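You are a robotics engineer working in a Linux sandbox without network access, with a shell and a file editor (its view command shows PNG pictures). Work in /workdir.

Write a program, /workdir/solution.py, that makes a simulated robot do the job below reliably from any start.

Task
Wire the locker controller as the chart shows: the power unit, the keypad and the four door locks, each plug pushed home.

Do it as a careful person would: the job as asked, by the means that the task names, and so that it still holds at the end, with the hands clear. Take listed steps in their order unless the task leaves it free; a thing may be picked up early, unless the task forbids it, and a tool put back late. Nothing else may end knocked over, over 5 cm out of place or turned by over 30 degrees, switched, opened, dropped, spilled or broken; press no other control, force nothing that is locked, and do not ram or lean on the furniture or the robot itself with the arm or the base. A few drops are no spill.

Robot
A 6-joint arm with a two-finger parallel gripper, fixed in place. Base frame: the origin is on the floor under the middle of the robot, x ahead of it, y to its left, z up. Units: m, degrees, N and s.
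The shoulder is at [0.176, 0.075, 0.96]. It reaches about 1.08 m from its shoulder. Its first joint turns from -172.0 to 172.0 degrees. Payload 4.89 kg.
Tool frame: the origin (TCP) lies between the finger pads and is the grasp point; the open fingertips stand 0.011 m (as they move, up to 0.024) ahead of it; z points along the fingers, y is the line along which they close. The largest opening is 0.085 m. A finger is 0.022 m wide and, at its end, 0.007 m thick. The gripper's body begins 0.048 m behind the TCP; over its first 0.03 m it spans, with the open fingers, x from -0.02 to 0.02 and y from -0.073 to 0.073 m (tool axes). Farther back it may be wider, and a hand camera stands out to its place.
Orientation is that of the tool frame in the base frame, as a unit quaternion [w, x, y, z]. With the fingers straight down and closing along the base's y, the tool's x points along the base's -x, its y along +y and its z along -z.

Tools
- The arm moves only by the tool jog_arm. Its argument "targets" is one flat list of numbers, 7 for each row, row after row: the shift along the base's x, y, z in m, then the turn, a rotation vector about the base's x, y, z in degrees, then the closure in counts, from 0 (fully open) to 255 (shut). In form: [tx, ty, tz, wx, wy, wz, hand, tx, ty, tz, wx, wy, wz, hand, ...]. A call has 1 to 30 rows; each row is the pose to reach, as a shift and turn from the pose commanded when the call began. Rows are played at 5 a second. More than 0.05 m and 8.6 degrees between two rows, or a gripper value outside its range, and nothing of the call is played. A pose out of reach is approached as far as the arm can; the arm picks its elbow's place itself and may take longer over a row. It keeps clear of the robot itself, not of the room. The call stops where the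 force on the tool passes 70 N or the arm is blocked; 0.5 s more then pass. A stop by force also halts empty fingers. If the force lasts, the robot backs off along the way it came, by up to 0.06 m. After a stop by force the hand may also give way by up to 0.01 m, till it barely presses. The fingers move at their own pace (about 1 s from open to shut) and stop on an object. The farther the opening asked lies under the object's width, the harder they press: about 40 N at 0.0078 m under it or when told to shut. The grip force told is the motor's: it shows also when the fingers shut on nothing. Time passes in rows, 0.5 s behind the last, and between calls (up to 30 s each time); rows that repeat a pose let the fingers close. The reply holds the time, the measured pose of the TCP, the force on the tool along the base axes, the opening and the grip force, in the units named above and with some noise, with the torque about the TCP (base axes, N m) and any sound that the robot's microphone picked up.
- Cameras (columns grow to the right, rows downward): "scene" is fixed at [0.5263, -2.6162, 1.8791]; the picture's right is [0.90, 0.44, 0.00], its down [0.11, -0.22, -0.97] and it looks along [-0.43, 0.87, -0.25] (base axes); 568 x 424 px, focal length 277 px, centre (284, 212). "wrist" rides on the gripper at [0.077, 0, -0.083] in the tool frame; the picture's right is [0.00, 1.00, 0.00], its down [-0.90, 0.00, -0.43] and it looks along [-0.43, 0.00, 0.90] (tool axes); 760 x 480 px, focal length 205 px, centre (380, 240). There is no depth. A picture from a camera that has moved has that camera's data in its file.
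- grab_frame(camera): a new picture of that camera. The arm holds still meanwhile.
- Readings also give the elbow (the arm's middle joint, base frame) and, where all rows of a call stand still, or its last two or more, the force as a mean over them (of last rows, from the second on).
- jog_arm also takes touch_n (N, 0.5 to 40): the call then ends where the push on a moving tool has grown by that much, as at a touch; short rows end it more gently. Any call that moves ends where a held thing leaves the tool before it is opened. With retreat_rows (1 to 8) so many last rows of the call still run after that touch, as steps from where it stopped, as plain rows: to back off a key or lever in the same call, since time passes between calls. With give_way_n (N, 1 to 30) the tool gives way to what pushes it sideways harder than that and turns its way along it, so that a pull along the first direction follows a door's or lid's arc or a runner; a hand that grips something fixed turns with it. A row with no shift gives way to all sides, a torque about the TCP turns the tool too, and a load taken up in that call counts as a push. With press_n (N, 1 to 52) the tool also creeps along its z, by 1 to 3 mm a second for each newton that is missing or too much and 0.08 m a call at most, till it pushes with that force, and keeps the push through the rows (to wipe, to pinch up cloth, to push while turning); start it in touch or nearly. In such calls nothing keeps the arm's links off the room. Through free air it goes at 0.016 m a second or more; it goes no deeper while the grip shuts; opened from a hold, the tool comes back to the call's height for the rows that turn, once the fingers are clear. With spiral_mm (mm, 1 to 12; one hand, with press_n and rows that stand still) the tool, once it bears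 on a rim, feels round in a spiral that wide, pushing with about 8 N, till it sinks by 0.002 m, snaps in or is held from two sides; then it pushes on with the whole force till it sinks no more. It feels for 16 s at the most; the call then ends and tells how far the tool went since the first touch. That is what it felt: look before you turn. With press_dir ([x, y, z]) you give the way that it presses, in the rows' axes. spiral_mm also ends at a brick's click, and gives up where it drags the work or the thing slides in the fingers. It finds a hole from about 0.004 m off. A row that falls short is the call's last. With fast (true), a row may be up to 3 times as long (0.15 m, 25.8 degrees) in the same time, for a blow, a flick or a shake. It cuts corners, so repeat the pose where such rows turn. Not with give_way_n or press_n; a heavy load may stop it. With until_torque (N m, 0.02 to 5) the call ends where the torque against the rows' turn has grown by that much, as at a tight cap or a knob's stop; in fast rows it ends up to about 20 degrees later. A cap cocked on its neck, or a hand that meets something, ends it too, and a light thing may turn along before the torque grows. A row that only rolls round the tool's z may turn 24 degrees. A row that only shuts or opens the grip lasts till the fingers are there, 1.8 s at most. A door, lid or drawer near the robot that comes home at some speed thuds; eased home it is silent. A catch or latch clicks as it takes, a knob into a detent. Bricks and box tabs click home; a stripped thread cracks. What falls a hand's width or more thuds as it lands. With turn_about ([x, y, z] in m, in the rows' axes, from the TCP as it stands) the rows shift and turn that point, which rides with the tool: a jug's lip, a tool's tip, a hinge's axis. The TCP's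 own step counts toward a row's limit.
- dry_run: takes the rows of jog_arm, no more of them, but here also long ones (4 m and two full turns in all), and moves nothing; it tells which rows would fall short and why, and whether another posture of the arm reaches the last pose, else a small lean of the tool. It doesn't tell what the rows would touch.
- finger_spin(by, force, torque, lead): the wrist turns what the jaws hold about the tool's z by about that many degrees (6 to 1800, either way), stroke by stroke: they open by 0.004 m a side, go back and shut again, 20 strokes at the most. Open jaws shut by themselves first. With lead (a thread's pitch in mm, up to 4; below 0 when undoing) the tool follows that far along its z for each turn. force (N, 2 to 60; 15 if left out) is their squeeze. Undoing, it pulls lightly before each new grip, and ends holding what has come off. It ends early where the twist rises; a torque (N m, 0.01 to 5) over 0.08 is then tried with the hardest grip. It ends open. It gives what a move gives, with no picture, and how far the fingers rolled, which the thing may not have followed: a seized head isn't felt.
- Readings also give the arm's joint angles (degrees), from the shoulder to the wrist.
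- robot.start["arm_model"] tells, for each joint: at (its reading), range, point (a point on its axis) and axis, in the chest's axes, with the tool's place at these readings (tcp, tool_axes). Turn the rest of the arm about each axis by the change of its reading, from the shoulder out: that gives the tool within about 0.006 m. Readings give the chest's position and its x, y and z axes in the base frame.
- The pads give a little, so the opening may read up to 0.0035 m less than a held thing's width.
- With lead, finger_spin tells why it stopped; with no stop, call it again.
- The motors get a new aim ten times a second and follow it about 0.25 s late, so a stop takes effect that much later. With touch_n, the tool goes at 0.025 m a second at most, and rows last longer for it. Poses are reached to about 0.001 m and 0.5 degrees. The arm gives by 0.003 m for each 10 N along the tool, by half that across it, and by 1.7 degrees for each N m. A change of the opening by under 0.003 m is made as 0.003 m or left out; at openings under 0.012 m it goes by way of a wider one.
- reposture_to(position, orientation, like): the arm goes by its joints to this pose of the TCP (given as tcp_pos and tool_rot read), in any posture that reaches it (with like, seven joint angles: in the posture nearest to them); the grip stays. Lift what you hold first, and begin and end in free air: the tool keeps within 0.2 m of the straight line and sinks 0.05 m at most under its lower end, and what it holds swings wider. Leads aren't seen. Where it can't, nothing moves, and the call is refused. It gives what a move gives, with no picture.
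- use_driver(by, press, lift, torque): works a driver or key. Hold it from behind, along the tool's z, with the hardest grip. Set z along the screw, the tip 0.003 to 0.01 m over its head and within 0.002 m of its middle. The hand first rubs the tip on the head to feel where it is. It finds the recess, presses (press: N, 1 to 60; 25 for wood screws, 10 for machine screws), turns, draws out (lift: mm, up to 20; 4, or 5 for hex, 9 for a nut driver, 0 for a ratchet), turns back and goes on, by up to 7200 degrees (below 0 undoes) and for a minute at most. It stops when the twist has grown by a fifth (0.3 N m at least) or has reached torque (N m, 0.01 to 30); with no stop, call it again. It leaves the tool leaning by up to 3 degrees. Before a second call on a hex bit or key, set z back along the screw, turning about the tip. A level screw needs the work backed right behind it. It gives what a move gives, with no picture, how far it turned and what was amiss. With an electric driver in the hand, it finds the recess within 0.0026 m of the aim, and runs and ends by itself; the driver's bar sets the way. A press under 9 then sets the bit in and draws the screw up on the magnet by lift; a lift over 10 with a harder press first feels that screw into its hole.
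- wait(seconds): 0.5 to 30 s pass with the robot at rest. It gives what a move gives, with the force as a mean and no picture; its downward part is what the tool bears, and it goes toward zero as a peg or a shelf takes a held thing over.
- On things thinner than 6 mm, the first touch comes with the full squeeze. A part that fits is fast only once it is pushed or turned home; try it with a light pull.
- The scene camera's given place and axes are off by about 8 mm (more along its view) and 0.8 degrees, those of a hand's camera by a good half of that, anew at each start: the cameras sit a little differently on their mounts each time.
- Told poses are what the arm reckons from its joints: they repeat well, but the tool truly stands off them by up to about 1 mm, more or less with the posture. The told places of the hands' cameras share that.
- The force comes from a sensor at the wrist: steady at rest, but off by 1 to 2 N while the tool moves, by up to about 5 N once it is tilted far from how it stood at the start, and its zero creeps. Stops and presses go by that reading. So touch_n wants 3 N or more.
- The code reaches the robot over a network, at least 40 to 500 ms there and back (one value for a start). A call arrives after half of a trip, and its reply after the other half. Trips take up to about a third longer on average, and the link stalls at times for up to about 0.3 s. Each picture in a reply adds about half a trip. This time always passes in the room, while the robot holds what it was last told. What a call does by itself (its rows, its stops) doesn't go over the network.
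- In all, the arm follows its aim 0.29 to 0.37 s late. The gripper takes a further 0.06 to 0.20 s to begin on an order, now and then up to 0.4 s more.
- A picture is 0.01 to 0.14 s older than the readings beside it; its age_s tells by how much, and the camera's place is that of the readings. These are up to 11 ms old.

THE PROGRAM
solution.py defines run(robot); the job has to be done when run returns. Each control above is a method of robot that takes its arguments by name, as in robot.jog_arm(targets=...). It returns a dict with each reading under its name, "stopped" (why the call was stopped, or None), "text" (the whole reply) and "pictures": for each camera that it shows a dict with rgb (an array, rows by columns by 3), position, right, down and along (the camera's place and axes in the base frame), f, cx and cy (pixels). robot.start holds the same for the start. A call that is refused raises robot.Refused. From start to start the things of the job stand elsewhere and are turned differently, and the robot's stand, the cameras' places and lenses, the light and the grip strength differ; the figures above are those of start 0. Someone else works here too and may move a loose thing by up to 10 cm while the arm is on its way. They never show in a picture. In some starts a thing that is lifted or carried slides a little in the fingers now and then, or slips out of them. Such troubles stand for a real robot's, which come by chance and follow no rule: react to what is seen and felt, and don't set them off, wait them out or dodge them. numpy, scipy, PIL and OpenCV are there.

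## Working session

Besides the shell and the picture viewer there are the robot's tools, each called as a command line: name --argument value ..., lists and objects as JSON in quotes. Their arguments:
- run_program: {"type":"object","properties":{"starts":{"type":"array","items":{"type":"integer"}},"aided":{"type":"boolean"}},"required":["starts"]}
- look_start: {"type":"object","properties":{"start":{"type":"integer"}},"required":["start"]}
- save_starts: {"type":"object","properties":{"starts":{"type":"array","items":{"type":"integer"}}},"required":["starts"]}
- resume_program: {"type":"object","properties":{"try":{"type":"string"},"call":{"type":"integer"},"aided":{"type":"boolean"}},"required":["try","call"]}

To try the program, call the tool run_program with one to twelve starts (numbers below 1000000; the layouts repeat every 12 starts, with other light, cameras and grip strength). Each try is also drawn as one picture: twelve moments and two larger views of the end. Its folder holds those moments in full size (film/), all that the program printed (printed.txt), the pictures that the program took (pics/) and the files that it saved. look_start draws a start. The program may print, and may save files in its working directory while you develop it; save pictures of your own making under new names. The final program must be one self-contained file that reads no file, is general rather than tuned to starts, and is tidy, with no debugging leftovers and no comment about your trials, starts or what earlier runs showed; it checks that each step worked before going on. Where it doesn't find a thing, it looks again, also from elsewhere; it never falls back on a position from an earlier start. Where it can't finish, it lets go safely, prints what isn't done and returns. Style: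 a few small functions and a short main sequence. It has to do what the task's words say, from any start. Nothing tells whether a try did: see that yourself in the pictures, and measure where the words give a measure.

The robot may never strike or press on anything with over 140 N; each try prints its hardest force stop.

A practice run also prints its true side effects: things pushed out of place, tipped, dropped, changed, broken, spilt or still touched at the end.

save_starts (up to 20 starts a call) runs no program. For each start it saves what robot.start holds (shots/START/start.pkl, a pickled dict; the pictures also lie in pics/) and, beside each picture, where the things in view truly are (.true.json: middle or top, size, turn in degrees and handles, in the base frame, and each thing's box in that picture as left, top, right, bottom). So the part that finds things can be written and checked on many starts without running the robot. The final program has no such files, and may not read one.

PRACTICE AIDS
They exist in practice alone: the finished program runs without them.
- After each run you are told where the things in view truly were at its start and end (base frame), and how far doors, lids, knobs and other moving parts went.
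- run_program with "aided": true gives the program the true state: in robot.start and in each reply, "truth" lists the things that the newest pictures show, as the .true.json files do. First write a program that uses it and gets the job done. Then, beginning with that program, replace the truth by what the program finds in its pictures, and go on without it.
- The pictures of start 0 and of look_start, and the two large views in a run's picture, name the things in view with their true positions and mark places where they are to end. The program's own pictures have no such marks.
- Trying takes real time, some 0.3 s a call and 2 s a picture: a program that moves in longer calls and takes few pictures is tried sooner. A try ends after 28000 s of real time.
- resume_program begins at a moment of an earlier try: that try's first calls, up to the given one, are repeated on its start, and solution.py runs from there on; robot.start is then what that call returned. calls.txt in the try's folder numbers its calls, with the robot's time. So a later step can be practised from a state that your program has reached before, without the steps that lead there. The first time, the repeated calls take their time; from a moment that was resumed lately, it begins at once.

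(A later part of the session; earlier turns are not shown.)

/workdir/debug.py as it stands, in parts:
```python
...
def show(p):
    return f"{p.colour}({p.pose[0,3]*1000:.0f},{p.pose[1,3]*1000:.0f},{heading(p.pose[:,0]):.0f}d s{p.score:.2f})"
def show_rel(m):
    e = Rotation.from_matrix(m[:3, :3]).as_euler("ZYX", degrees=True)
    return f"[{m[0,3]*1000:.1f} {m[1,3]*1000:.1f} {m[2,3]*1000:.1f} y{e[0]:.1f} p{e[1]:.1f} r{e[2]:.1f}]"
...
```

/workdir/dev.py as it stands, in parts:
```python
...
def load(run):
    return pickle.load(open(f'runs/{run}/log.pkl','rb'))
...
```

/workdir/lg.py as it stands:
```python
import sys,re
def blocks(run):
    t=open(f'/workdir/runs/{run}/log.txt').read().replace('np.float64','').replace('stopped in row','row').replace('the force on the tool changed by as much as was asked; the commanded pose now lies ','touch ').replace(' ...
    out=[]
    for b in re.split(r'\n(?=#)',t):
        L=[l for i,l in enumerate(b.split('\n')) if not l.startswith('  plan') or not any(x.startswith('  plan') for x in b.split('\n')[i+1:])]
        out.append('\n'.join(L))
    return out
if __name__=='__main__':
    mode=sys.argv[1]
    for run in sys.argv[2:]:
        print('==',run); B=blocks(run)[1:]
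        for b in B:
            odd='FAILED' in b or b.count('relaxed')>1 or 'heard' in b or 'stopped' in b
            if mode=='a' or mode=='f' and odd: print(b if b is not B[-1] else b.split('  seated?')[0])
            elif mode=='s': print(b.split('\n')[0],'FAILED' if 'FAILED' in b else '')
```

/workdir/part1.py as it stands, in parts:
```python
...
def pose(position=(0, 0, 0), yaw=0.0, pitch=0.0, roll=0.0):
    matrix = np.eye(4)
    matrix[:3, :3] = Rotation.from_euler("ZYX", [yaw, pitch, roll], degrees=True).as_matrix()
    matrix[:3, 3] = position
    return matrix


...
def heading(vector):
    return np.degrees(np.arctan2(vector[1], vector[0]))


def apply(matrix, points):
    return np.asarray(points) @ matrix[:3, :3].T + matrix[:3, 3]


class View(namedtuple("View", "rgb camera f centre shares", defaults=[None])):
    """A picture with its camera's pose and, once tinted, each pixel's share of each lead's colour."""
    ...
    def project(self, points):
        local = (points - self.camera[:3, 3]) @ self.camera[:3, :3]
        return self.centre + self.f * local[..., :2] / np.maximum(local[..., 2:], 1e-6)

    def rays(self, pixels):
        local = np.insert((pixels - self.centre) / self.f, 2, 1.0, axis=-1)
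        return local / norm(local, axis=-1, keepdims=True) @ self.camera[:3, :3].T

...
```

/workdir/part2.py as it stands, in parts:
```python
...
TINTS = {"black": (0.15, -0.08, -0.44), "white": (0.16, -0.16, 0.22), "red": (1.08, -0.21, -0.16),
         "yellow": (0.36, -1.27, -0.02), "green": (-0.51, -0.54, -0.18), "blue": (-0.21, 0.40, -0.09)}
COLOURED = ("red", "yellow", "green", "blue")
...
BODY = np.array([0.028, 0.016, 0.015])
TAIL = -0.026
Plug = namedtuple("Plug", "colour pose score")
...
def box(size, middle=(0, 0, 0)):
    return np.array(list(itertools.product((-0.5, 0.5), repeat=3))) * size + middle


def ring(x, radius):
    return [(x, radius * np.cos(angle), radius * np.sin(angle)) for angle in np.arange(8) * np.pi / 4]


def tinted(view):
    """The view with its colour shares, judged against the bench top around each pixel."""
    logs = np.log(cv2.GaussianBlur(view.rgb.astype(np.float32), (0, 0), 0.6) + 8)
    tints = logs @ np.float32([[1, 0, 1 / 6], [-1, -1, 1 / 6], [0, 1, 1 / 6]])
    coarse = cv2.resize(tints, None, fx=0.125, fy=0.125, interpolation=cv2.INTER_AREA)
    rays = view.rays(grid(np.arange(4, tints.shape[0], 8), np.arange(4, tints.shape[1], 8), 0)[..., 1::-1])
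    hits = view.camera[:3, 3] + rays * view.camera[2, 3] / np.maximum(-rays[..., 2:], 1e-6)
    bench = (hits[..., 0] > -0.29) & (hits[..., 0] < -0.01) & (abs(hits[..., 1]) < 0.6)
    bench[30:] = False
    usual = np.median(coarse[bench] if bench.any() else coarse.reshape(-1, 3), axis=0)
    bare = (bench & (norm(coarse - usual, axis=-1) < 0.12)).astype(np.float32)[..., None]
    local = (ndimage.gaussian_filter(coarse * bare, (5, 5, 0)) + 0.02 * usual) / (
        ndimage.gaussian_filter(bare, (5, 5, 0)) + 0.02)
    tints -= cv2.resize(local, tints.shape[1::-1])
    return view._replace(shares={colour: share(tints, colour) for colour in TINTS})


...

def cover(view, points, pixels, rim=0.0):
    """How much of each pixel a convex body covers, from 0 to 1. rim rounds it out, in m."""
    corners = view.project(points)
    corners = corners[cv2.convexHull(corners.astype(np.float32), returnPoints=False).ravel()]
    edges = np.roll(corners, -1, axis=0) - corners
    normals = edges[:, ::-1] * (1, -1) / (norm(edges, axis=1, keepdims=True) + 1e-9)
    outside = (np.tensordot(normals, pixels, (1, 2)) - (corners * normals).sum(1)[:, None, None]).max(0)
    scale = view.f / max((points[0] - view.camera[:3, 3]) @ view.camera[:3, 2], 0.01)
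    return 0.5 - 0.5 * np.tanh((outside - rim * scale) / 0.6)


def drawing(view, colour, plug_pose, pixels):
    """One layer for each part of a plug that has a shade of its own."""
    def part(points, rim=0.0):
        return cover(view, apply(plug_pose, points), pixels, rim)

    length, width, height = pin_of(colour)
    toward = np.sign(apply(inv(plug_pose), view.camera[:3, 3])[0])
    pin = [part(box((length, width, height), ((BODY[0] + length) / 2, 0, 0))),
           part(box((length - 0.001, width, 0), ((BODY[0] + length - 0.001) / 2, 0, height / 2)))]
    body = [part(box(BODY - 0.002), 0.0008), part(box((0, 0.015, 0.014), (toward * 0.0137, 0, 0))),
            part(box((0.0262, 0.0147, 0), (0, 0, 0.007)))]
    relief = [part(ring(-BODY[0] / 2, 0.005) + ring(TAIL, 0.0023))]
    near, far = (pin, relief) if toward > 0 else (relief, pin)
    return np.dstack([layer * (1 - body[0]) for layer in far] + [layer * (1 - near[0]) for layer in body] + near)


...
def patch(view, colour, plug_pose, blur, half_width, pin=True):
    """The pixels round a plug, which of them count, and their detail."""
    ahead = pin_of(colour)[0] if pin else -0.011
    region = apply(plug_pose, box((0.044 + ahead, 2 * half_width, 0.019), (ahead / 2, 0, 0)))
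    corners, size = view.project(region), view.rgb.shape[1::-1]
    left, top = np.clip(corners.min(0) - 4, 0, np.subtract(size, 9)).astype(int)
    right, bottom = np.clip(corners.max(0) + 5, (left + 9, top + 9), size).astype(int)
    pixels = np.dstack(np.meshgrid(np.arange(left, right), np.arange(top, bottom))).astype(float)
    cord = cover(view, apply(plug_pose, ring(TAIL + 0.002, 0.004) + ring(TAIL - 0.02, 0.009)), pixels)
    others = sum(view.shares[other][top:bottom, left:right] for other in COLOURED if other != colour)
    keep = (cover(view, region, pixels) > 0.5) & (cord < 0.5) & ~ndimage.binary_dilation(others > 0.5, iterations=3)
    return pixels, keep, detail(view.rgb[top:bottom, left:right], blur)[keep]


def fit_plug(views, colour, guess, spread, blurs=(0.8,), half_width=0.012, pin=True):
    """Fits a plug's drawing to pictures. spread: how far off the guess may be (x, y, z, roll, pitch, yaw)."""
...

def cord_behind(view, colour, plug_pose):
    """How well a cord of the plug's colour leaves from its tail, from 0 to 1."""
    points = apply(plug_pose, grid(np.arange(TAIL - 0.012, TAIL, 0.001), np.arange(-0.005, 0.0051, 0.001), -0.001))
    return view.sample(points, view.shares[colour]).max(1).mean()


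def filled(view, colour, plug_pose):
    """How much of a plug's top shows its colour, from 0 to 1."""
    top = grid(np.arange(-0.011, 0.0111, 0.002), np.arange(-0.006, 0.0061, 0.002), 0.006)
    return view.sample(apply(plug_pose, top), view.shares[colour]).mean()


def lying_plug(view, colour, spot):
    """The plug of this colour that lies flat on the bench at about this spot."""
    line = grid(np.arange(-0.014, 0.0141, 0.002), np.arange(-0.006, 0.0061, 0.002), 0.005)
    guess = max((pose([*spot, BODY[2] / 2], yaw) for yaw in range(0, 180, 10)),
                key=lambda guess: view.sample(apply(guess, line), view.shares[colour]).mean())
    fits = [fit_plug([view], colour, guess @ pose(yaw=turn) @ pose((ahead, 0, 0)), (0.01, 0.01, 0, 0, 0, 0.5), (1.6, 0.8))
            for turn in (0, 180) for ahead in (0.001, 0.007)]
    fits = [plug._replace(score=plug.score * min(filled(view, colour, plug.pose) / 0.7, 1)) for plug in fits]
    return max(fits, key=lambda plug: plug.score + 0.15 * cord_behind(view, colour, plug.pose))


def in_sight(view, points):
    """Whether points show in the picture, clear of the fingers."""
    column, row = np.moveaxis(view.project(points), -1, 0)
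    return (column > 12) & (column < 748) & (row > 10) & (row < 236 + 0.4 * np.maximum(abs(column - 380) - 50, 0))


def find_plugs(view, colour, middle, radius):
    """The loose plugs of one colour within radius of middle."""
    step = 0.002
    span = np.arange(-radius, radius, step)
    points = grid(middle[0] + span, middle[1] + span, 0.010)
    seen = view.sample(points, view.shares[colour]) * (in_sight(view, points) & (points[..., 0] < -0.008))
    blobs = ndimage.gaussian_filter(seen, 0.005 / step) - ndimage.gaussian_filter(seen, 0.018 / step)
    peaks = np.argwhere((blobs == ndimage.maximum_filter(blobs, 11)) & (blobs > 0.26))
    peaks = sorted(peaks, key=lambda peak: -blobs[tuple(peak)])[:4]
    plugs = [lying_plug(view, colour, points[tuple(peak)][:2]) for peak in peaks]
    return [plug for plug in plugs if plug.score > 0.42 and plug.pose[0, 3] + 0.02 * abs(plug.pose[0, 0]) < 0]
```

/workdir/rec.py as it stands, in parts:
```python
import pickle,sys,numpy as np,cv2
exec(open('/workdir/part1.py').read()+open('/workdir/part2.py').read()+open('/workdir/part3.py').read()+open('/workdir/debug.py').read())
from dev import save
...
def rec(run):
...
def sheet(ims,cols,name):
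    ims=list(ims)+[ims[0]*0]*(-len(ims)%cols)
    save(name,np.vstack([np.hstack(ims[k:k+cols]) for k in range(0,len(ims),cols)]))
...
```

View /workdir/pics/v.png

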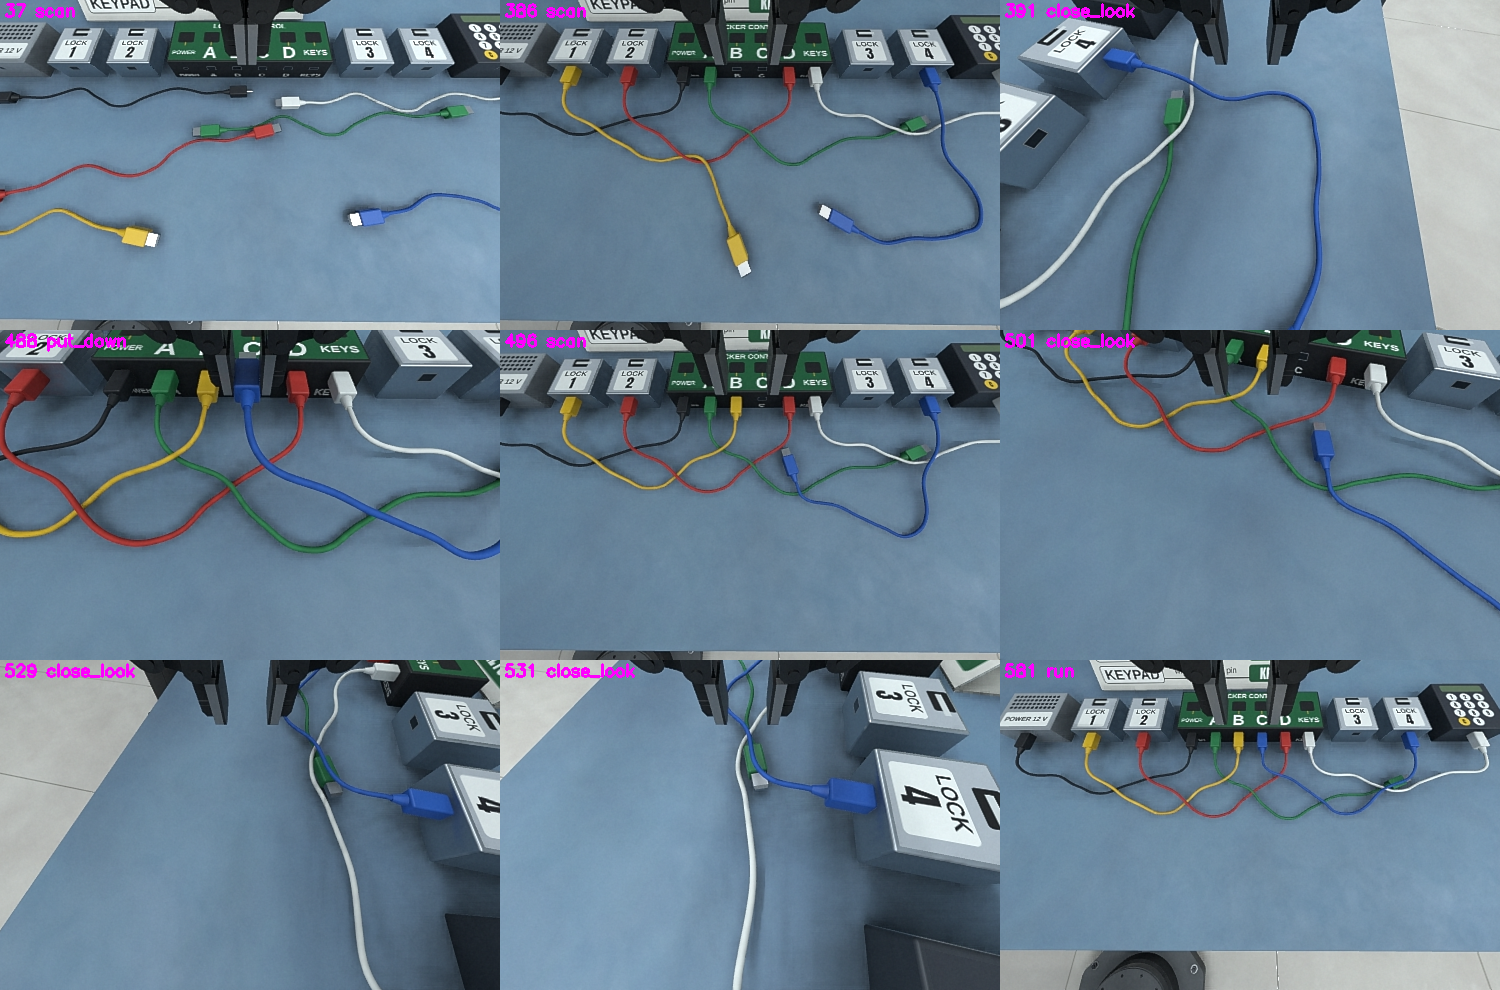

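```bash
cd /workdir && cat t7.py t8.py dev.py; for r in runs/009_* runs/010_* runs/011_*; do ls -la $r/rec.pkl 2>/dev/null | awk '{print $5,$9}'; done; python3 lg.py f 011_start0 011_start1 011_start7 011_start10 | grep -v -e '  look' -e relaxed | cut -c1-150
```

```text
from rec import *
import time
err={};t0=time.time();n=0
def ev(run,s,cs,mid,rad):
    global n
    v=s['view']
    for c in cs:
        n+=1
        P=find_plugs(v,c,mid,rad); T=[p for p in s['plugs'] if p.colour==c]; used=set()
        for p in P:
            m=[(norm(t.pose[:2,3]-p.pose[:2,3]),j) for j,t in enumerate(T)]
            if not m or min(m)[0]>0.012: print('false',run,s['call'],show(p),[show(t) for t in T if t.pose[2,3]<0.02]); continue
            j=min(m)[1]; used.add(j); e=inv(p.pose)@T[j].pose; dy=heading(e[:,0])
            err.setdefault((s['where'],c),[]).append([e[0,3]*1000,e[1,3]*1000,dy,p.score])
            if abs(dy)>6 or norm(e[:2,3])>0.004 or p.score<0.55: print('bad',run,s['call'],show(p),show_rel(e),v.project(p.pose[:3,3]).round())
        for j,t in enumerate(T):
            if j not in used and t.pose[2,3]<0.02 and abs(t.pose[:2,3]-mid).max()<rad-0.02 and in_sight(v,t.pose[:3,3]): print('miss',run,s['call'],show(t),v.project(t.pose[:3,3]).round())
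for run in sys.argv[2:]:
    R=rec(run); k=0
    for s in R['shots']:
        if s['where']=='scan' and 's' in sys.argv[1]:
            k+=1
            if k in (1,2,5,6,17,18): ev(run,s,TINTS,(-0.16,s['view'].camera[1,3]),0.26)
        if s['where']=='pick' and s['reading']['opening']>0.02 and 'p' in sys.argv[1]:
            t=min(s['plugs'],key=lambda p:norm(p.pose[:2,3]-s['tool'][:2,3])); ev(run,s,[t.colour],t.pose[:2,3],0.06)
for c,e in sorted(err.items()): print(c,len(e),np.round(np.median(e,0),2),np.round(np.min(e,axis=0),2),np.round(np.max(e,axis=0),2))
print((time.time()-t0)/n)
from rec import *
ims=[]
def panel(v,c,P,blur=0.5,hw=0.012):
    px,keep,seen=patch(v,c,P,blur,hw); D=detail(drawing(v,c,P,px),blur)[keep]; sh=np.linalg.solve(D.T@D+0.01*np.eye(D.shape[1]),D.T@seen)
    out=[v.rgb[px[...,1].astype(int),px[...,0].astype(int)]]
    for a in (seen,D@sh,seen-D@sh):
        im=np.zeros(keep.shape+(3,)); im[keep]=128+a/seen.std()*40; out.append(im.clip(0,255).astype(np.uint8))
    k=min(220/keep.shape[0],220/keep.shape[1]); o=[]
    for im in out:
        c_=np.zeros((225,225,3),np.uint8); im=cv2.resize(im,None,fx=k,fy=k,interpolation=0); c_[:im.shape[0],:im.shape[1]]=im; o.append(c_)
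    return np.vstack(o)
if __name__=='__main__':
  for run,call,c in (('010_start1',63,'black'),('010_start4',118,'red'),('010_start10',152,'white'),('010_start10',249,'green'),('010_start1',82,'green'),('010_start10',38,'yellow'),('010_start4',64,'black')):
    R=rec(run); s=[s for s in R['shots'] if s['call']==call][0]; v=s['view']
    P=min([p for p in s['plugs'] if p.colour==c],key=lambda p:norm(p.pose[:3,3]-s['tool'][:3,3])).pose.copy(); P[2,3]=0.0075
    p=fit_plug([v],c,P,(0.01,0.01,0,0,0,0.5),(1.5,0.5)); print(show(p)); ims.append(panel(v,c,p.pose))
  sheet(ims,7,'v')
import numpy as np, cv2, pickle, json, glob
from scipy.spatial.transform import Rotation as Rot
def load(run):
    return pickle.load(open(f'runs/{run}/log.pkl','rb'))
def cam(pic):
    return np.array(pic['position']), np.array([pic['right'],pic['down'],pic['along']]).T
def project(pic,P):
    c,R=cam(pic); q=(P-c)@R
    z=np.maximum(q[...,2],1e-6)
    return np.stack([pic['cx']+pic['f']*q[...,0]/z,pic['cy']+pic['f']*q[...,1]/z],-1)
def ortho(pic,o,eu,ev,w,h,s):
    U,V=np.meshgrid(np.arange(w)*s,np.arange(h)*s)
    P=np.array(o)+U[...,None]*np.array(eu)+V[...,None]*np.array(ev)
    px=project(pic,P).astype(np.float32)-0.5
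    return cv2.remap(pic['rgb'],px[...,0],px[...,1],cv2.INTER_CUBIC)
def save(n,im): cv2.imwrite(f'/workdir/pics/{n}.png',im[...,::-1] if im.ndim==3 else im)
40409162 runs/010_start1/rec.pkl
53123488 runs/010_start10/rec.pkl
37079484 runs/010_start4/rec.pkl
56970116 runs/011_start0/rec.pkl
55223497 runs/011_start1/rec.pkl
63319315 runs/011_start10/rec.pkl
75310017 runs/011_start4/rec.pkl
57184179 runs/011_start7/rec.pkl
124424938 runs/011_start9/rec.pkl
== 011_start0
== 011_start1
# keypad white(-105,-376,-68d s0.95) call 120 of 9
  both white(-105,-376,-69d s0.83) [-105.3 -375.6 0.6 y-69.4 p-0.3 r0.0] 1.0 truth [-0.3 0.6 -1.7 y0 t90]
  plan [(5.0), 46, 0]
  width 0.0159 [-0.6  0.1 -1.4]
  lifted 0.0159
  standoff -2 0.0159 truth [-1.1 0.3 -1.0 y0 t90] [  0.789 -66.696]
  push [-7.3 0.5 0.9 y-1.9 p0.2 r-1.7] [-1.7  0.4  1.3] 
  push [-7.6 -0.1 0.4 y-1.8 p0.6 r-1.6] [-1.8  0.7  0. ] 
  push [-8.3 0.6 -1.0 y-1.5 p0.9 r-1.9] [-1.7  0.4  0.1] 
  push [0.6 -0.6 0.8 y-1.9 p0.1 r-1.9] [-1.2 -1.2  1.4]  snap
  seated? [0.3 -0.3 0.0 y-1.0] 0.82 1.0 truth [-0.0 1.2 -0.5 y-1 t90]
# A green(-65,19,44d s0.62) call 302 of 3
  both green(-65,20,46d s0.50) [-65.5 19.7 0.4 y45.8 p-2.1 r-0.0] 0.98 truth [0.4 0.5 -1.5 y0 t90]
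  plan [0.0, 10, 0]
  width 0.0159 [1.6 1.1 4.1]
  lifted 0.0159
   stopped: row 5: touch [-1.2 -2.6 -3.9] {'touch_n': 12} call 314
   stopped: row 2: touch [-0.9 -0.4 -0.6] {'touch_n': 12} call 315
  put down at [-0.104  0.052]
   stopped: row 12: the force on the tool changed by as much as was asked; the commanded pose now lie [-0.7 -0.3  1.7] {'touch_n': 6} call 318
  FAILED
== 011_start7
# KEYS white(-32,29,84d s0.95) call 152 of 8
  both white(-32,28,85d s0.92) [-32.1 27.7 0.5 y84.7 p-0.7 r-0.0] 1.0 truth [-0.4 0.1 -1.3 y-1 t90]
  plan [3.0, 10, -10]
  width 0.0167 [ 0.2 -0.6  2.7]
  lifted 0.0167
  put down at [-0.104 -0.08 ]
  FAILED
# A green(-111,-15,85d s0.59) call 341 of 2
  plan [0.0, 10, 0]
  FAILED
== 011_start10
# C green(-180,15,117d s0.89) call 287 of 3
  plan [0.0, 10, 0]
  FAILED
```

```bash
cd /workdir && cat > ds.py <<'EOF'
# builds a detection data set: (run, call, colours, middle, radius)
from rec import *
import re
out=[]
for run in sys.argv[1:]:
    R=rec(run); log_=R['log']; k=0
    for s in R['shots']:
        if s['where'] not in('scan','close_look'): continue
        v=s['raw']; loose=[p for p in s['plugs'] if p.pose[2,3]<0.022]
        if s['where']=='close_look':
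            head=[l for l in log_[:s['line']] if l.startswith('#')][-1]
            m=re.search(r'(\w+)\((-?\d+),(-?\d+),',head); cs=[m[1]]; mid=np.array([float(m[2]),float(m[3])])/1000; rad=0.13
        else:
            k+=1
            if k>3 and k%7: continue
            cs=sorted({p.colour for p in loose}); mid=np.array([-0.16,v.camera[1,3]]); rad=0.24
        out.append(dict(run=run,call=s['call'],where=s['where'],cs=cs,mid=mid,rad=rad,png=cv2.imencode('.png',v.rgb)[1],cam=v.camera,f=v.f,centre=v.centre,plugs=[tuple(p) for p in s['plugs']]))
import os
old=pickle.load(open('ds.pkl','rb')) if os.path.exists('ds.pkl') else []
old=[d for d in old if d['run'] not in sys.argv]+out
pickle.dump(old,open('ds.pkl','wb')); print(len(old),sum(len(d['cs']) for d in old))
EOF
cat > ev.py <<'EOF'
from rec import *
import time, multiprocessing as mp
D=pickle.load(open('ds.pkl','rb'))
def view(d): return tinted(View(cv2.imdecode(d['png'],1),d['cam'],d['f'],d['centre']))
def one(i):
    d=D[i]; v=view(d); res=[]
    for c in d['cs']:
        P=find_plugs(v,c,d['mid'],d['rad']); T=[Plug(*p) for p in d['plugs'] if p[0]==c]; used=set()
        for p in P:
            m=[(norm(t.pose[:2,3]-p.pose[:2,3]),j) for j,t in enumerate(T)]
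            if not m or min(m)[0]>0.02 or T[min(m)[1]].pose[2,3]>0.022: res.append(('false',i,c,p.score,show(p),None)); continue
            j=min(m)[1]; used.add(j); e=inv(p.pose)@T[j].pose; dy=heading(e[:,0])
            kind='flip' if abs(dy)>90 else 'bad' if abs(dy)>7 or norm(e[:2,3])>0.005 else 'ok'
            res.append((kind,i,c,p.score,show(p)+show_rel(e),[e[0,3]*1000,e[1,3]*1000,dy]))
        for j,t in enumerate(T):
            if j not in used and t.pose[2,3]<0.022 and abs(t.pose[:2,3]-d['mid']).max()<d['rad']-0.02 and in_sight(v,apply(t.pose,box((0.05,0.016,0.01)))).all(): res.append(('miss',i,c,0,show(t),None))
    return res
if __name__=='__main__':
    t0=time.time()
    idx=[i for i,d in enumerate(D) if len(sys.argv)<2 or any(a in d['run']+d['where'] for a in sys.argv[1:])]
    with mp.Pool(2) as p: res=sum(p.map(one,idx,4),[])
    pickle.dump(res,open('ev.pkl','wb'))
    print(Counter(r[0] for r in res),round(time.time()-t0))
    for r in sorted(res,key=lambda r:r[0]):
        if r[0]!='ok': print(r[0],r[1],D[r[1]]['run'],D[r[1]]['call'],D[r[1]]['where'][:2],r[4])
    for w in ('scan','close_look'):
        for c in TINTS:
            e=np.array([r[5]+[r[3]] for r in res if r[0]=='ok' and r[2]==c and D[r[1]]['where']==w])
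            if len(e): print(w,c,len(e),'med',np.median(e,0).round(2),'sd',e.std(0).round(2),'low scores',np.sort(e[:,3])[:4].round(2))
EOF
export OMP_NUM_THREADS=1; python3 ds.py 011_start0 011_start1 011_start10 011_start4 011_start7 011_start9 && timeout 560 python3 ev.py
```

```text
237 434
Counter({'ok': 323, 'false': 10, 'miss': 8, 'flip': 5, 'bad': 1}) 102
bad 196 011_start9 176 sc green(-34,-66,30d s0.50)[12.2 0.4 -0.2 y1.0 p0.0 r0.0]
false 33 011_start1 37 sc white(-167,105,-96d s0.48)
false 66 011_start10 35 sc black(-301,-169,-90d s0.44)
false 67 011_start10 37 sc white(-178,-114,95d s0.47)
false 67 011_start10 37 sc white(-301,34,-91d s0.52)
false 102 011_start4 39 sc white(-186,352,-72d s0.47)
false 115 011_start4 186 sc white(-196,-101,66d s0.48)
false 183 011_start9 41 sc white(-300,-184,91d s0.51)
false 186 011_start9 53 sc black(-313,-548,-0d s0.45)
false 193 011_start9 138 sc white(-371,-63,-180d s0.46)
false 196 011_start9 176 sc white(-191,32,-82d s0.44)
flip 50 011_start1 217 cl blue(-180,-495,82d s0.47)[0.2 0.9 -1.0 y-179.1 p0.0 r0.0]
flip 140 011_start4 529 cl green(-86,-244,100d s0.43)[-2.5 -4.6 -0.2 y-169.4 p0.0 r0.0]
flip 142 011_start4 533 sc green(-86,-250,100d s0.53)[3.0 -5.3 -0.2 y-168.8 p0.0 r0.0]
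flip 144 011_start4 549 cl green(-86,-244,100d s0.45)[-2.7 -4.9 -0.2 y-168.8 p0.0 r0.0]
flip 234 011_start9 592 sc green(-28,-61,-138d s0.51)[-4.6 1.2 -0.2 y169.6 p0.0 r0.0]
miss 130 011_start4 391 cl green(-81,-246,-70d s90.00)
miss 134 011_start4 432 cl green(-81,-246,-70d s90.00)
miss 143 011_start4 540 cl green(-81,-246,-69d s90.00)
miss 177 011_start7 344 cl green(-111,-15,83d s81.00)
miss 190 011_start9 103 sc green(-47,-92,71d s90.00)
miss 226 011_start9 505 cl green(-23,-59,31d s90.00)
miss 232 011_start9 571 cl green(-23,-59,31d s90.00)
miss 235 011_start9 597 cl red(-63,184,35d s90.00)
scan black 17 med [0.69 0.06 0.44 0.85] sd [0.84 0.55 1.03 0.03] low scores [0.77 0.81 0.82 0.82]
scan white 19 med [ 0.75 -0.08 -0.5   0.94] sd [0.75 0.78 0.44 0.01] low scores [0.9  0.91 0.92 0.92]
scan red 38 med [1.15 0.41 0.17 0.87] sd [1.14 0.67 0.69 0.09] low scores [0.54 0.58 0.58 0.69]
scan yellow 39 med [ 0.83  0.26 -0.09  0.86] sd [0.78 0.71 0.81 0.05] low scores [0.74 0.77 0.78 0.78]
scan green 30 med [ 0.89  0.06 -0.01  0.83] sd [0.72 0.59 1.29 0.1 ] low scores [0.52 0.59 0.65 0.65]
scan blue 26 med [ 1.58 -0.02  0.18  0.85] sd [0.88 0.57 0.5  0.06] low scores [0.73 0.73 0.74 0.76]
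close_look black 24 med [ 0.98 -0.1   0.13  0.7 ] sd [0.61 0.67 0.48 0.08] low scores [0.48 0.51 0.54 0.54]
close_look white 30 med [ 1.   -0.02 -0.15  0.89] sd [0.77 0.62 0.59 0.03] low scores [0.81 0.82 0.83 0.84]
close_look red 28 med [ 1.49  0.13 -0.02  0.75] sd [0.64 0.69 0.38 0.06] low scores [0.62 0.62 0.62 0.64]
close_look yellow 24 med [ 1.03  0.03 -0.02  0.85] sd [0.79 0.53 0.62 0.05] low scores [0.68 0.7  0.82 0.83]
close_look green 23 med [ 1.28  0.1  -0.03  0.74] sd [0.81 0.65 0.96 0.14] low scores [0.45 0.51 0.51 0.53]
close_look blue 25 med [ 1.39 -0.03  0.2   0.68] sd [0.62 0.59 0.64 0.09] low scores [0.55 0.6  0.61 0.62]
```

```bash
cd /workdir && cat > evp.py <<'EOF'
# crops of listed cases: picture with own-colour share below
from ev import *
res=pickle.load(open('ev.pkl','rb')); import re
sel=[r for r in res if r[0] in sys.argv[1:]][:24]
ims=[]
for r in sel:
    d=D[r[1]]; v=view(d); m=re.search(r'\((-?\d+),(-?\d+),',r[4]); P=np.array([float(m[1])/1000,float(m[2])/1000,0.0075])
    u=v.project(P); h=max(0.045*v.f/((P-v.camera[:3,3])@v.camera[:3,2]),20); k=180/(2*h)
    M=np.array([[-k,0,90+k*u[0]],[0,-k,90+k*u[1]]])
    a=cv2.warpAffine(v.rgb,M,(180,180),flags=cv2.INTER_CUBIC); b=cv2.warpAffine((v.shares[r[2]]*255).astype(np.uint8),M,(180,180))
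    cv2.putText(a,f'{r[0]} {r[1]} {r[2]}',(2,12),0,0.45,(255,0,255),1); ims.append(np.vstack([a,np.dstack([b]*3)]))
sheet(ims,8,'v')
EOF
OMP_NUM_THREADS=1 python3 evp.py bad false flip miss
```

```text
(no output)
```

View /workdir/pics/v.png

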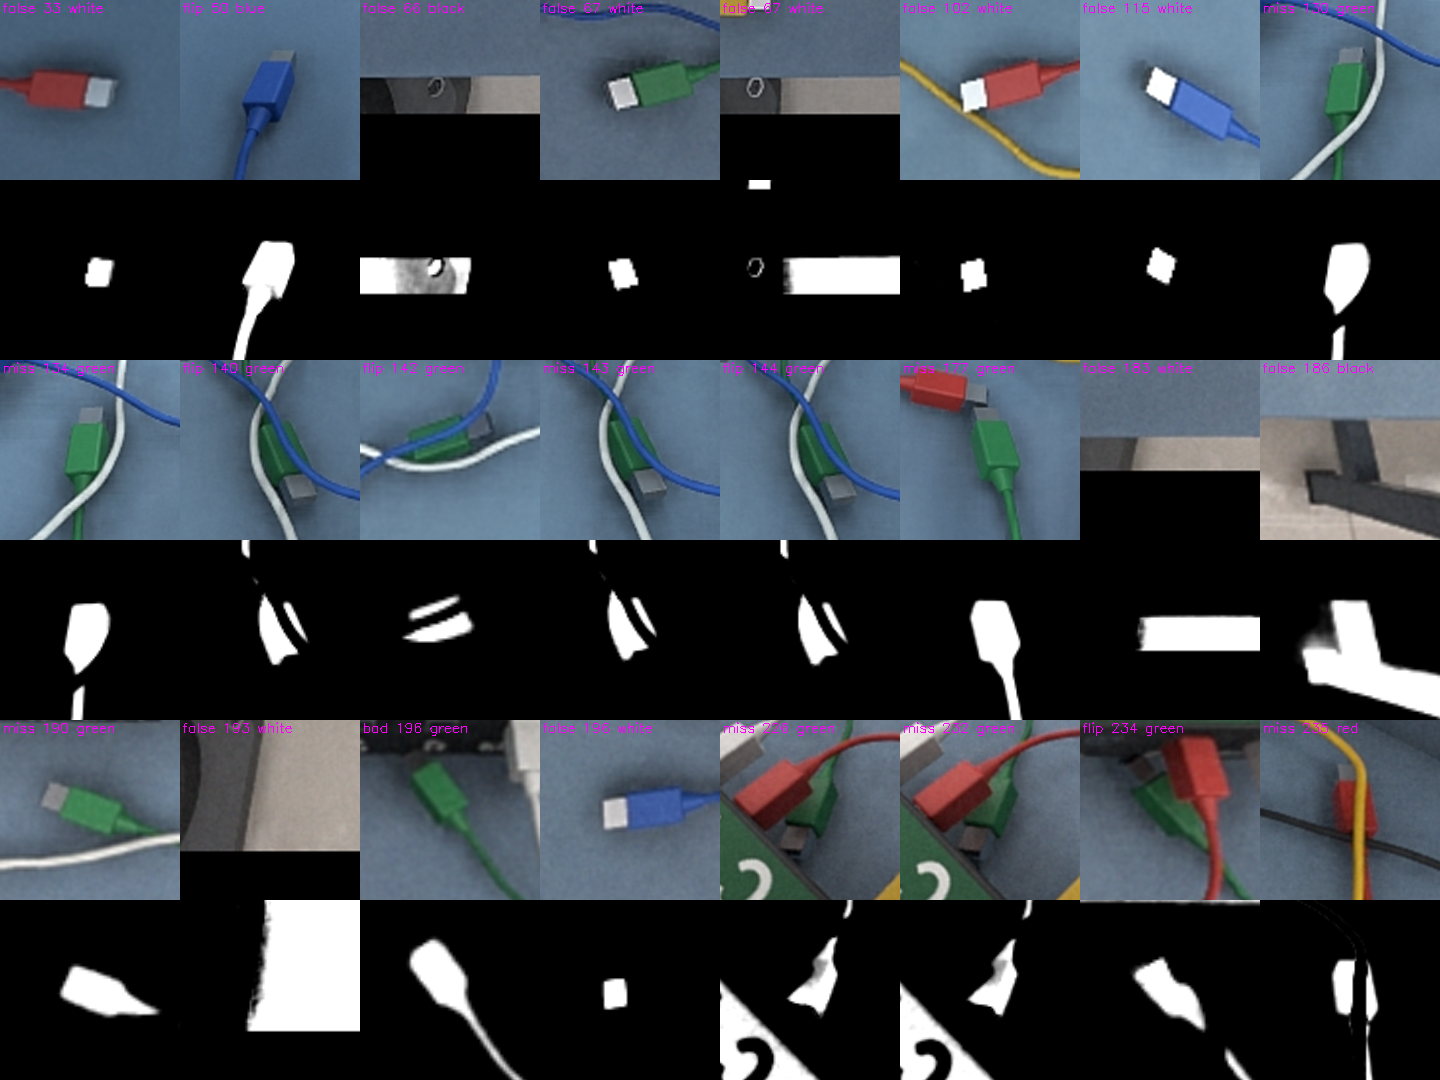

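```bash
cd /workdir && cp part2.py part2_v2.py && python3 - <<'EOF'
s=open('part2.py').read()
a=s.index('def cord_behind'); b=s.index('def filled')
s=s[:a]+s[b:]
a=s.index('def lying_plug'); b=s.index('def in_sight')
s=s[:a]+'''def outline_match(view, colour, spot):
    """The plug lying flat near spot that best fills its colour's patch. Other leads may hide parts of it."""
    middle = np.array([*spot, BODY[2] / 2])
    scale = view.f / ((middle - view.camera[:3, 3]) @ view.camera[:3, 2])
    half, slack = int(0.048 * scale), int(0.012 * scale)
    span = np.arange(-half - slack, half + slack + 1)
    pixels = (view.project(middle) + np.dstack(np.meshgrid(span, span))).astype(np.float32)
    own, hidden = (cv2.remap(image, pixels, None, cv2.INTER_LINEAR)
                   for image in (view.shares[colour], foreign(view, colour)))
    pixels, best = pixels[slack:-slack, slack:-slack], (-np.inf,)
    for yaw in range(0, 360, 8):
        body, relief, cord = (cover(view, apply(pose(middle, yaw), points), pixels) for points in (box(BODY), RELIEF, STUB))
        inside = np.maximum(np.maximum(body, relief), cord).astype(np.float32)
        rim = (cv2.dilate(inside, np.ones((3, 3)), iterations=max(round(0.004 * scale), 2))
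               - cv2.dilate(inside, np.ones((3, 3))))
        scores = (cv2.matchTemplate(own - (1 - own) * (1 - hidden), inside / inside.sum(), cv2.TM_CCORR)
                  - cv2.matchTemplate(own, rim / rim.sum(), cv2.TM_CCORR))
        best = max(best, (*cv2.minMaxLoc(scores)[1::2], yaw))
    score, peak, yaw = best
    ray = view.rays(view.project(middle) + peak - slack)
    return Plug(colour, pose(view.camera[:3, 3] + ray * (middle[2] - view.camera[2, 3]) / ray[2], yaw), score)


'''+s[b:]
s=s.replace('''def cover(view''','''def foreign(view, colour, among=TINTS):
    """How much of each pixel belongs to other leads."""
    return np.minimum(sum(view.shares[other] for other in among if other != colour), 1)


def cover(view''')
s=s.replace('''def tinted(view)''','''RELIEF = ring(-BODY[0] / 2, 0.005) + ring(TAIL, 0.0023)
STUB = ring(TAIL, 0.0023) + ring(TAIL - 0.012, 0.0023)


def tinted(view)''')
s=s.replace("relief = [part(ring(-BODY[0] / 2, 0.005) + ring(TAIL, 0.0023))]","relief = [part(RELIEF)]")
s=s.replace('''    others = sum(view.shares[other][top:bottom, left:right] for other in COLOURED if other != colour)
''','''    metal = cover(view, apply(plug_pose, box((0.016, 0.014, 0.01), (0.021, 0, 0))), pixels)
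    others = foreign(view, colour, COLOURED)[top:bottom, left:right]
    others += (colour != "white") * view.shares["white"][top:bottom, left:right] * (1 - metal)
''')
a=s.index('    plugs = [lying_plug')
s=s[:a]+'''    plugs = [outline_match(view, colour, points[tuple(peak)][:2]) for peak in peaks]
    return [plug for plug in plugs if plug.score > 0.0 and plug.pose[0, 3] + 0.018 * abs(plug.pose[0, 0]) < 0]
'''
s=s.replace("(points[..., 0] < -0.008))","(abs(points[..., 0] + 0.148) < 0.14))")
open('part2.py','w').write(s)
EOF
OMP_NUM_THREADS=1 timeout 560 python3 ev.py > o1.txt; head -1 o1.txt; grep -v ^false o1.txt | tail -n +2; grep ^false o1.txt | sed 's/.* s\(.*\))/\1 &/' | sort -r | head -30
```

```text
Counter({'ok': 337, 'false': 49, 'flip': 7, 'bad': 5}) 35
bad 92 011_start10 293 cl green(-176,9,120d s0.53)[7.9 -0.5 -0.3 y-3.0 p0.0 r0.0]
bad 140 011_start4 529 cl green(-82,-244,-80d s0.23)[2.2 0.5 -0.2 y11.1 p0.0 r0.0]
bad 144 011_start4 549 cl green(-83,-244,-80d s0.25)[2.0 1.5 -0.2 y11.1 p0.0 r0.0]
bad 147 011_start7 35 sc green(-131,-49,88d s0.38)[10.6 1.1 -0.8 y-0.0 p0.0 r0.0]
bad 153 011_start7 71 cl black(-99,99,-96d s0.30)[5.3 -2.2 -0.8 y-3.0 p0.0 r0.0]
flip 0 011_start0 35 sc white(-121,-45,-80d s0.37)[-7.3 0.7 -0.5 y180.0 p0.0 r0.0]
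flip 42 011_start1 123 cl white(-105,-376,112d s0.67)[-0.2 -0.1 -1.0 y179.1 p0.0 r0.0]
flip 43 011_start1 125 cl white(-105,-377,112d s0.40)[0.7 -0.8 -1.0 y179.1 p0.0 r0.0]
flip 100 011_start4 35 sc white(-48,-72,-96d s0.23)[-9.8 -1.3 -0.2 y-172.9 p0.0 r0.0]
flip 196 011_start9 176 sc green(-32,-63,-160d s0.45)[-9.2 -0.6 -0.2 y-168.8 p0.0 r0.0]
flip 205 011_start9 273 cl white(-46,-383,120d s0.36)[-2.2 -1.2 -0.2 y-178.8 p0.0 r0.0]
flip 234 011_start9 592 sc green(-28,-64,-128d s0.40)[-6.6 0.6 -0.2 y159.2 p0.0 r0.0]
scan black 18 med [1.18 0.16 0.06 0.69] sd [1.12 0.94 2.95 0.03] low scores [0.62 0.63 0.64 0.64]
scan white 18 med [ 0.64 -0.1   0.48  0.62] sd [1.   1.22 2.31 0.05] low scores [0.53 0.54 0.58 0.6 ]
scan red 38 med [ 2.12 -0.05  0.02  0.73] sd [1.01 1.29 2.57 0.07] low scores [0.5  0.54 0.56 0.63]
scan yellow 39 med [1.75 0.07 0.06 0.62] sd [1.22 1.25 2.35 0.08] low scores [0.38 0.39 0.4  0.46]
scan green 36 med [ 2.4   0.06 -0.77  0.67] sd [1.06 0.8  2.32 0.1 ] low scores [0.14 0.59 0.6  0.61]
scan blue 26 med [ 2.3  -0.06  0.97  0.69] sd [1.3  0.92 2.72 0.06] low scores [0.5  0.57 0.61 0.63]
close_look black 23 med [ 2.28 -0.08  1.03  0.72] sd [1.06 1.11 2.26 0.08] low scores [0.42 0.6  0.61 0.61]
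close_look white 27 med [ 1.   -0.2  -0.94  0.69] sd [0.94 0.94 2.33 0.13] low scores [0.32 0.36 0.38 0.45]
close_look red 29 med [1.73 0.26 1.98 0.77] sd [0.99 0.82 2.19 0.09] low scores [0.35 0.51 0.7  0.71]
close_look yellow 24 med [ 2.01 -0.04  0.05  0.7 ] sd [1.25 0.81 1.38 0.05] low scores [0.54 0.61 0.65 0.67]
close_look green 33 med [ 1.87  0.34 -0.03  0.71] sd [1.15 1.03 2.65 0.19] low scores [0.13 0.14 0.23 0.26]
close_look blue 26 med [ 1.8  -0.41 -1.77  0.73] sd [0.99 1.05 2.55 0.07] low scores [0.56 0.56 0.61 0.63]
0.15 false 117 011_start4 193 cl white(-91,-27,-72d s0.15)
0.14 false 74 011_start10 98 cl white(-176,-116,104d s0.14)
0.13 false 34 011_start1 39 sc white(-229,408,88d s0.13)
0.12 false 160 011_start7 155 cl white(-147,24,-80d s0.12)
0.12 false 102 011_start4 39 sc white(-186,351,104d s0.12)
0.11 false 201 011_start9 232 sc black(-116,97,-48d s0.11)
0.11 false 110 011_start4 133 sc white(-186,351,104d s0.11)
0.10 false 154 011_start7 91 sc white(-199,410,96d s0.10)
0.10 false 115 011_start4 186 sc white(-199,-105,64d s0.10)
0.09 false 72 011_start10 72 cl black(-124,90,-88d s0.09)
0.09 false 39 011_start1 89 sc white(-229,407,88d s0.09)
0.09 false 33 011_start1 37 sc white(-167,111,-96d s0.09)
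0.09 false 190 011_start9 103 sc white(-133,-2,-104d s0.09)
0.09 false 164 011_start7 203 sc white(-199,409,96d s0.09)
0.09 false 149 011_start7 39 sc white(-199,410,96d s0.09)
0.09 false 115 011_start4 186 sc white(-219,114,-72d s0.09)
0.08 false 33 011_start1 37 sc white(-237,14,-88d s0.08)
0.08 false 196 011_start9 176 sc white(-190,29,96d s0.08)
0.08 false 119 011_start4 250 cl white(-198,-103,64d s0.08)
0.07 false 67 011_start10 37 sc white(-176,-120,104d s0.07)
0.07 false 66 011_start10 35 sc white(-197,-421,-96d s0.07)
0.07 false 191 011_start9 108 cl white(-133,-2,-104d s0.07)
0.07 false 184 011_start9 43 sc white(-190,30,96d s0.07)
0.07 false 101 011_start4 37 sc white(-201,-143,96d s0.07)
0.07 false 1 011_start0 37 sc white(-191,47,80d s0.07)
0.06 false 67 011_start10 37 sc white(-260,72,-88d s0.06)
0.06 false 41 011_start1 98 cl white(-88,-32,80d s0.06)
0.06 false 10 011_start0 120 cl white(-218,-66,96d s0.06)
0.05 false 201 011_start9 232 sc black(-119,101,-40d s0.05)
0.05 false 161 011_start7 157 cl white(-147,24,-80d s0.05)
```

```bash
cd /workdir && OMP_NUM_THREADS=1 python3 - <<'EOF'
import pickle
r=pickle.load(open('ev.pkl','rb'))
r=[(('low',)+x[1:]) if x[0]=='ok' and x[3]<0.37 else x for x in r]
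pickle.dump(r,open('ev.pkl','wb'))
EOF
OMP_NUM_THREADS=1 python3 evp.py bad flip low
```

```text
(no output)
```

View /workdir/pics/v.png

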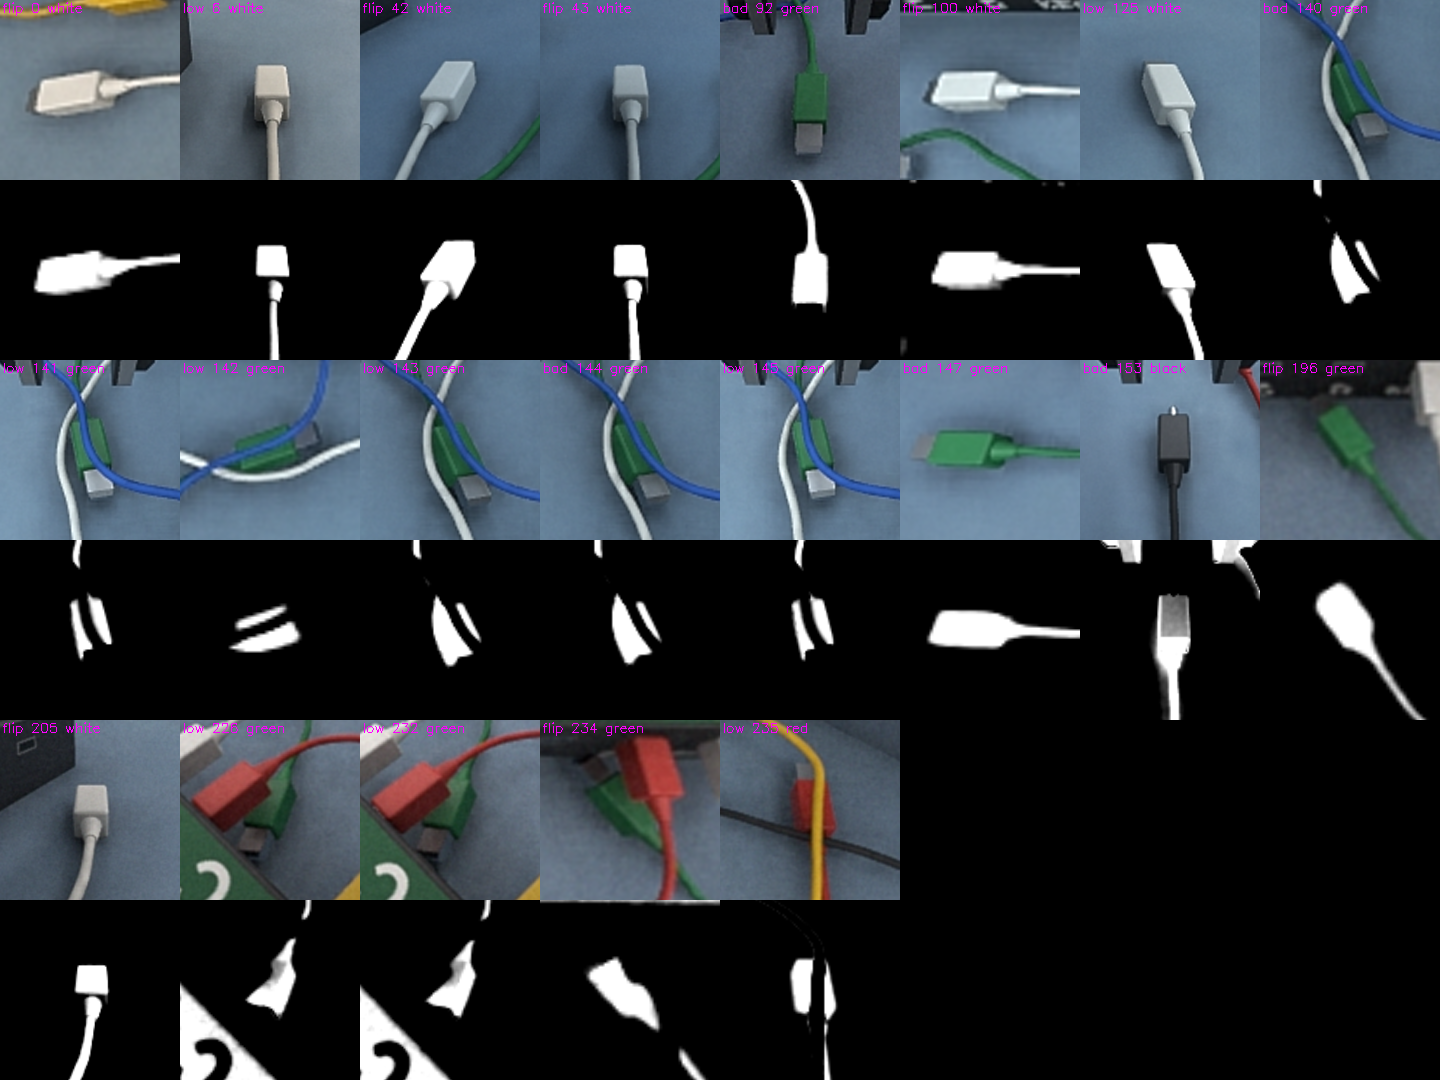

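```bash
cd /workdir && python3 - <<'EOF'
s=open('part2.py').read()
a=s.index('def outline_match'); b=s.index('def in_sight')
s=s[:a]+'''def outline_matches(view, colour, spot):
    """For each turn, the flat-lying plug near spot that best fills its colour's patch. Other leads may hide parts."""
    middle = np.array([*spot, BODY[2] / 2])
    scale = view.f / ((middle - view.camera[:3, 3]) @ view.camera[:3, 2])
    half, slack = int(0.048 * scale), int(0.018 * scale)
    span = np.arange(-half - slack, half + slack + 1)
    pixels = (view.project(middle) + np.dstack(np.meshgrid(span, span))).astype(np.float32)
    own, hidden = (cv2.remap(image, pixels, None, cv2.INTER_LINEAR)
                   for image in (view.shares[colour], foreign(view, colour)))
    for yaw in range(0, 360, 8):
        parts = [cover(view, apply(pose(middle, yaw), points), pixels[slack:-slack, slack:-slack])
                 for points in (box(BODY), RELIEF, STUB)]
        inside = np.max(parts, axis=0).astype(np.float32)
        rim = cv2.dilate(inside, None, iterations=max(round(0.004 * scale), 2)) - cv2.dilate(inside, None)
        scores = (cv2.matchTemplate(own - 0.6 * (1 - own) * (1 - hidden), inside / inside.sum(), cv2.TM_CCORR)
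                  - cv2.matchTemplate(own, rim / rim.sum(), cv2.TM_CCORR))
        _, score, _, peak = cv2.minMaxLoc(scores)
        ray = view.rays(view.project(middle) + peak - slack)
        yield Plug(colour, pose(view.camera[:3, 3] + ray * (middle[2] - view.camera[2, 3]) / ray[2], yaw), score)


def lying_plug(view, colour, spot):
    """The plug of this colour that lies on the bench at about this spot."""
    matches = sorted(outline_matches(view, colour, spot), key=lambda match: -match.score)
    reverse = next(match for match in matches if match.pose[:3, 0] @ matches[0].pose[:3, 0] < -0.8)
    plugs = []
    for match in (matches[0], reverse):
        plug = fit_plug([view], colour, match.pose, (0.004, 0.002, 0, 0, 0, 0.1), (1.6, 0.8))
        plugs.append(plug._replace(score=match.score * (0.5 + plug.score)))
    return max(plugs, key=lambda plug: plug.score)


'''+s[b:]
s=s.replace("plugs = [outline_match(view","plugs = [lying_plug(view")
open('part2.py','w').write(s)
EOF
OMP_NUM_THREADS=1 timeout 560 python3 ev.py > o1.txt; head -1 o1.txt; grep -v ^false o1.txt | tail -n +2; grep ^false o1.txt | sed 's/.* s\(.*\))/\1 &/' | sort -r | head -12
```

```text
Counter({'ok': 348, 'false': 89, 'bad': 1, 'flip': 1}) 68
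bad 131 011_start4 395 sc green(-83,-239,-70d s0.54)[7.1 -0.4 -0.2 y-0.2 p0.0 r0.0]
flip 234 011_start9 592 sc green(-28,-61,-138d s0.47)[-4.7 1.2 -0.2 y169.5 p0.0 r0.0]
scan black 18 med [0.71 0.03 0.42 0.98] sd [0.83 0.56 1.13 0.06] low scores [0.81 0.9  0.92 0.93]
scan white 20 med [ 0.76 -0.1  -0.43  0.98] sd [0.76 0.78 0.44 0.07] low scores [0.83 0.88 0.9  0.93]
scan red 38 med [1.16 0.41 0.15 1.04] sd [0.65 0.67 0.5  0.13] low scores [0.6  0.66 0.73 0.79]
scan yellow 39 med [ 0.84  0.26 -0.09  0.91] sd [0.78 0.71 0.81 0.09] low scores [0.67 0.69 0.7  0.76]
scan green 38 med [0.99 0.02 0.04 0.95] sd [0.88 0.57 1.12 0.19] low scores [0.1  0.3  0.76 0.78]
scan blue 26 med [ 1.58 -0.02  0.16  1.  ] sd [0.88 0.57 0.5  0.07] low scores [0.75 0.87 0.88 0.92]
close_look black 24 med [ 0.98 -0.1   0.15  0.9 ] sd [0.6  0.67 0.45 0.14] low scores [0.47 0.58 0.66 0.66]
close_look white 30 med [ 1.   -0.02 -0.15  1.01] sd [0.77 0.62 0.6  0.17] low scores [0.55 0.58 0.64 0.66]
close_look red 29 med [ 1.46  0.16 -0.03  0.99] sd [0.64 0.72 0.43 0.14] low scores [0.35 0.65 0.85 0.9 ]
close_look yellow 24 med [ 1.03  0.03 -0.02  1.  ] sd [0.79 0.53 0.62 0.04] low scores [0.85 0.95 0.96 0.96]
close_look green 36 med [1.28 0.07 0.09 0.84] sd [0.98 0.62 1.27 0.25] low scores [0.27 0.28 0.33 0.34]
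close_look blue 26 med [ 1.35 -0.17  0.23  0.93] sd [0.69 0.6  0.44 0.06] low scores [0.79 0.8  0.86 0.86]
0.23 false 102 011_start4 39 sc white(-186,352,107d s0.23)
0.21 false 34 011_start1 39 sc white(-229,408,90d s0.21)
0.21 false 160 011_start7 155 cl white(-149,30,-83d s0.21)
0.21 false 117 011_start4 193 cl white(-94,-21,-77d s0.21)
0.21 false 110 011_start4 133 sc white(-186,353,104d s0.21)
0.19 false 190 011_start9 103 sc white(-132,4,-107d s0.19)
0.19 false 154 011_start7 91 sc white(-200,412,103d s0.19)
0.19 false 115 011_start4 186 sc white(-196,-101,64d s0.19)
0.18 false 33 011_start1 37 sc white(-167,105,-96d s0.18)
0.18 false 201 011_start9 232 sc black(-115,94,-45d s0.18)
0.18 false 201 011_start9 232 sc black(-115,94,-45d s0.18)
0.18 false 196 011_start9 176 sc white(-191,32,97d s0.18)
```

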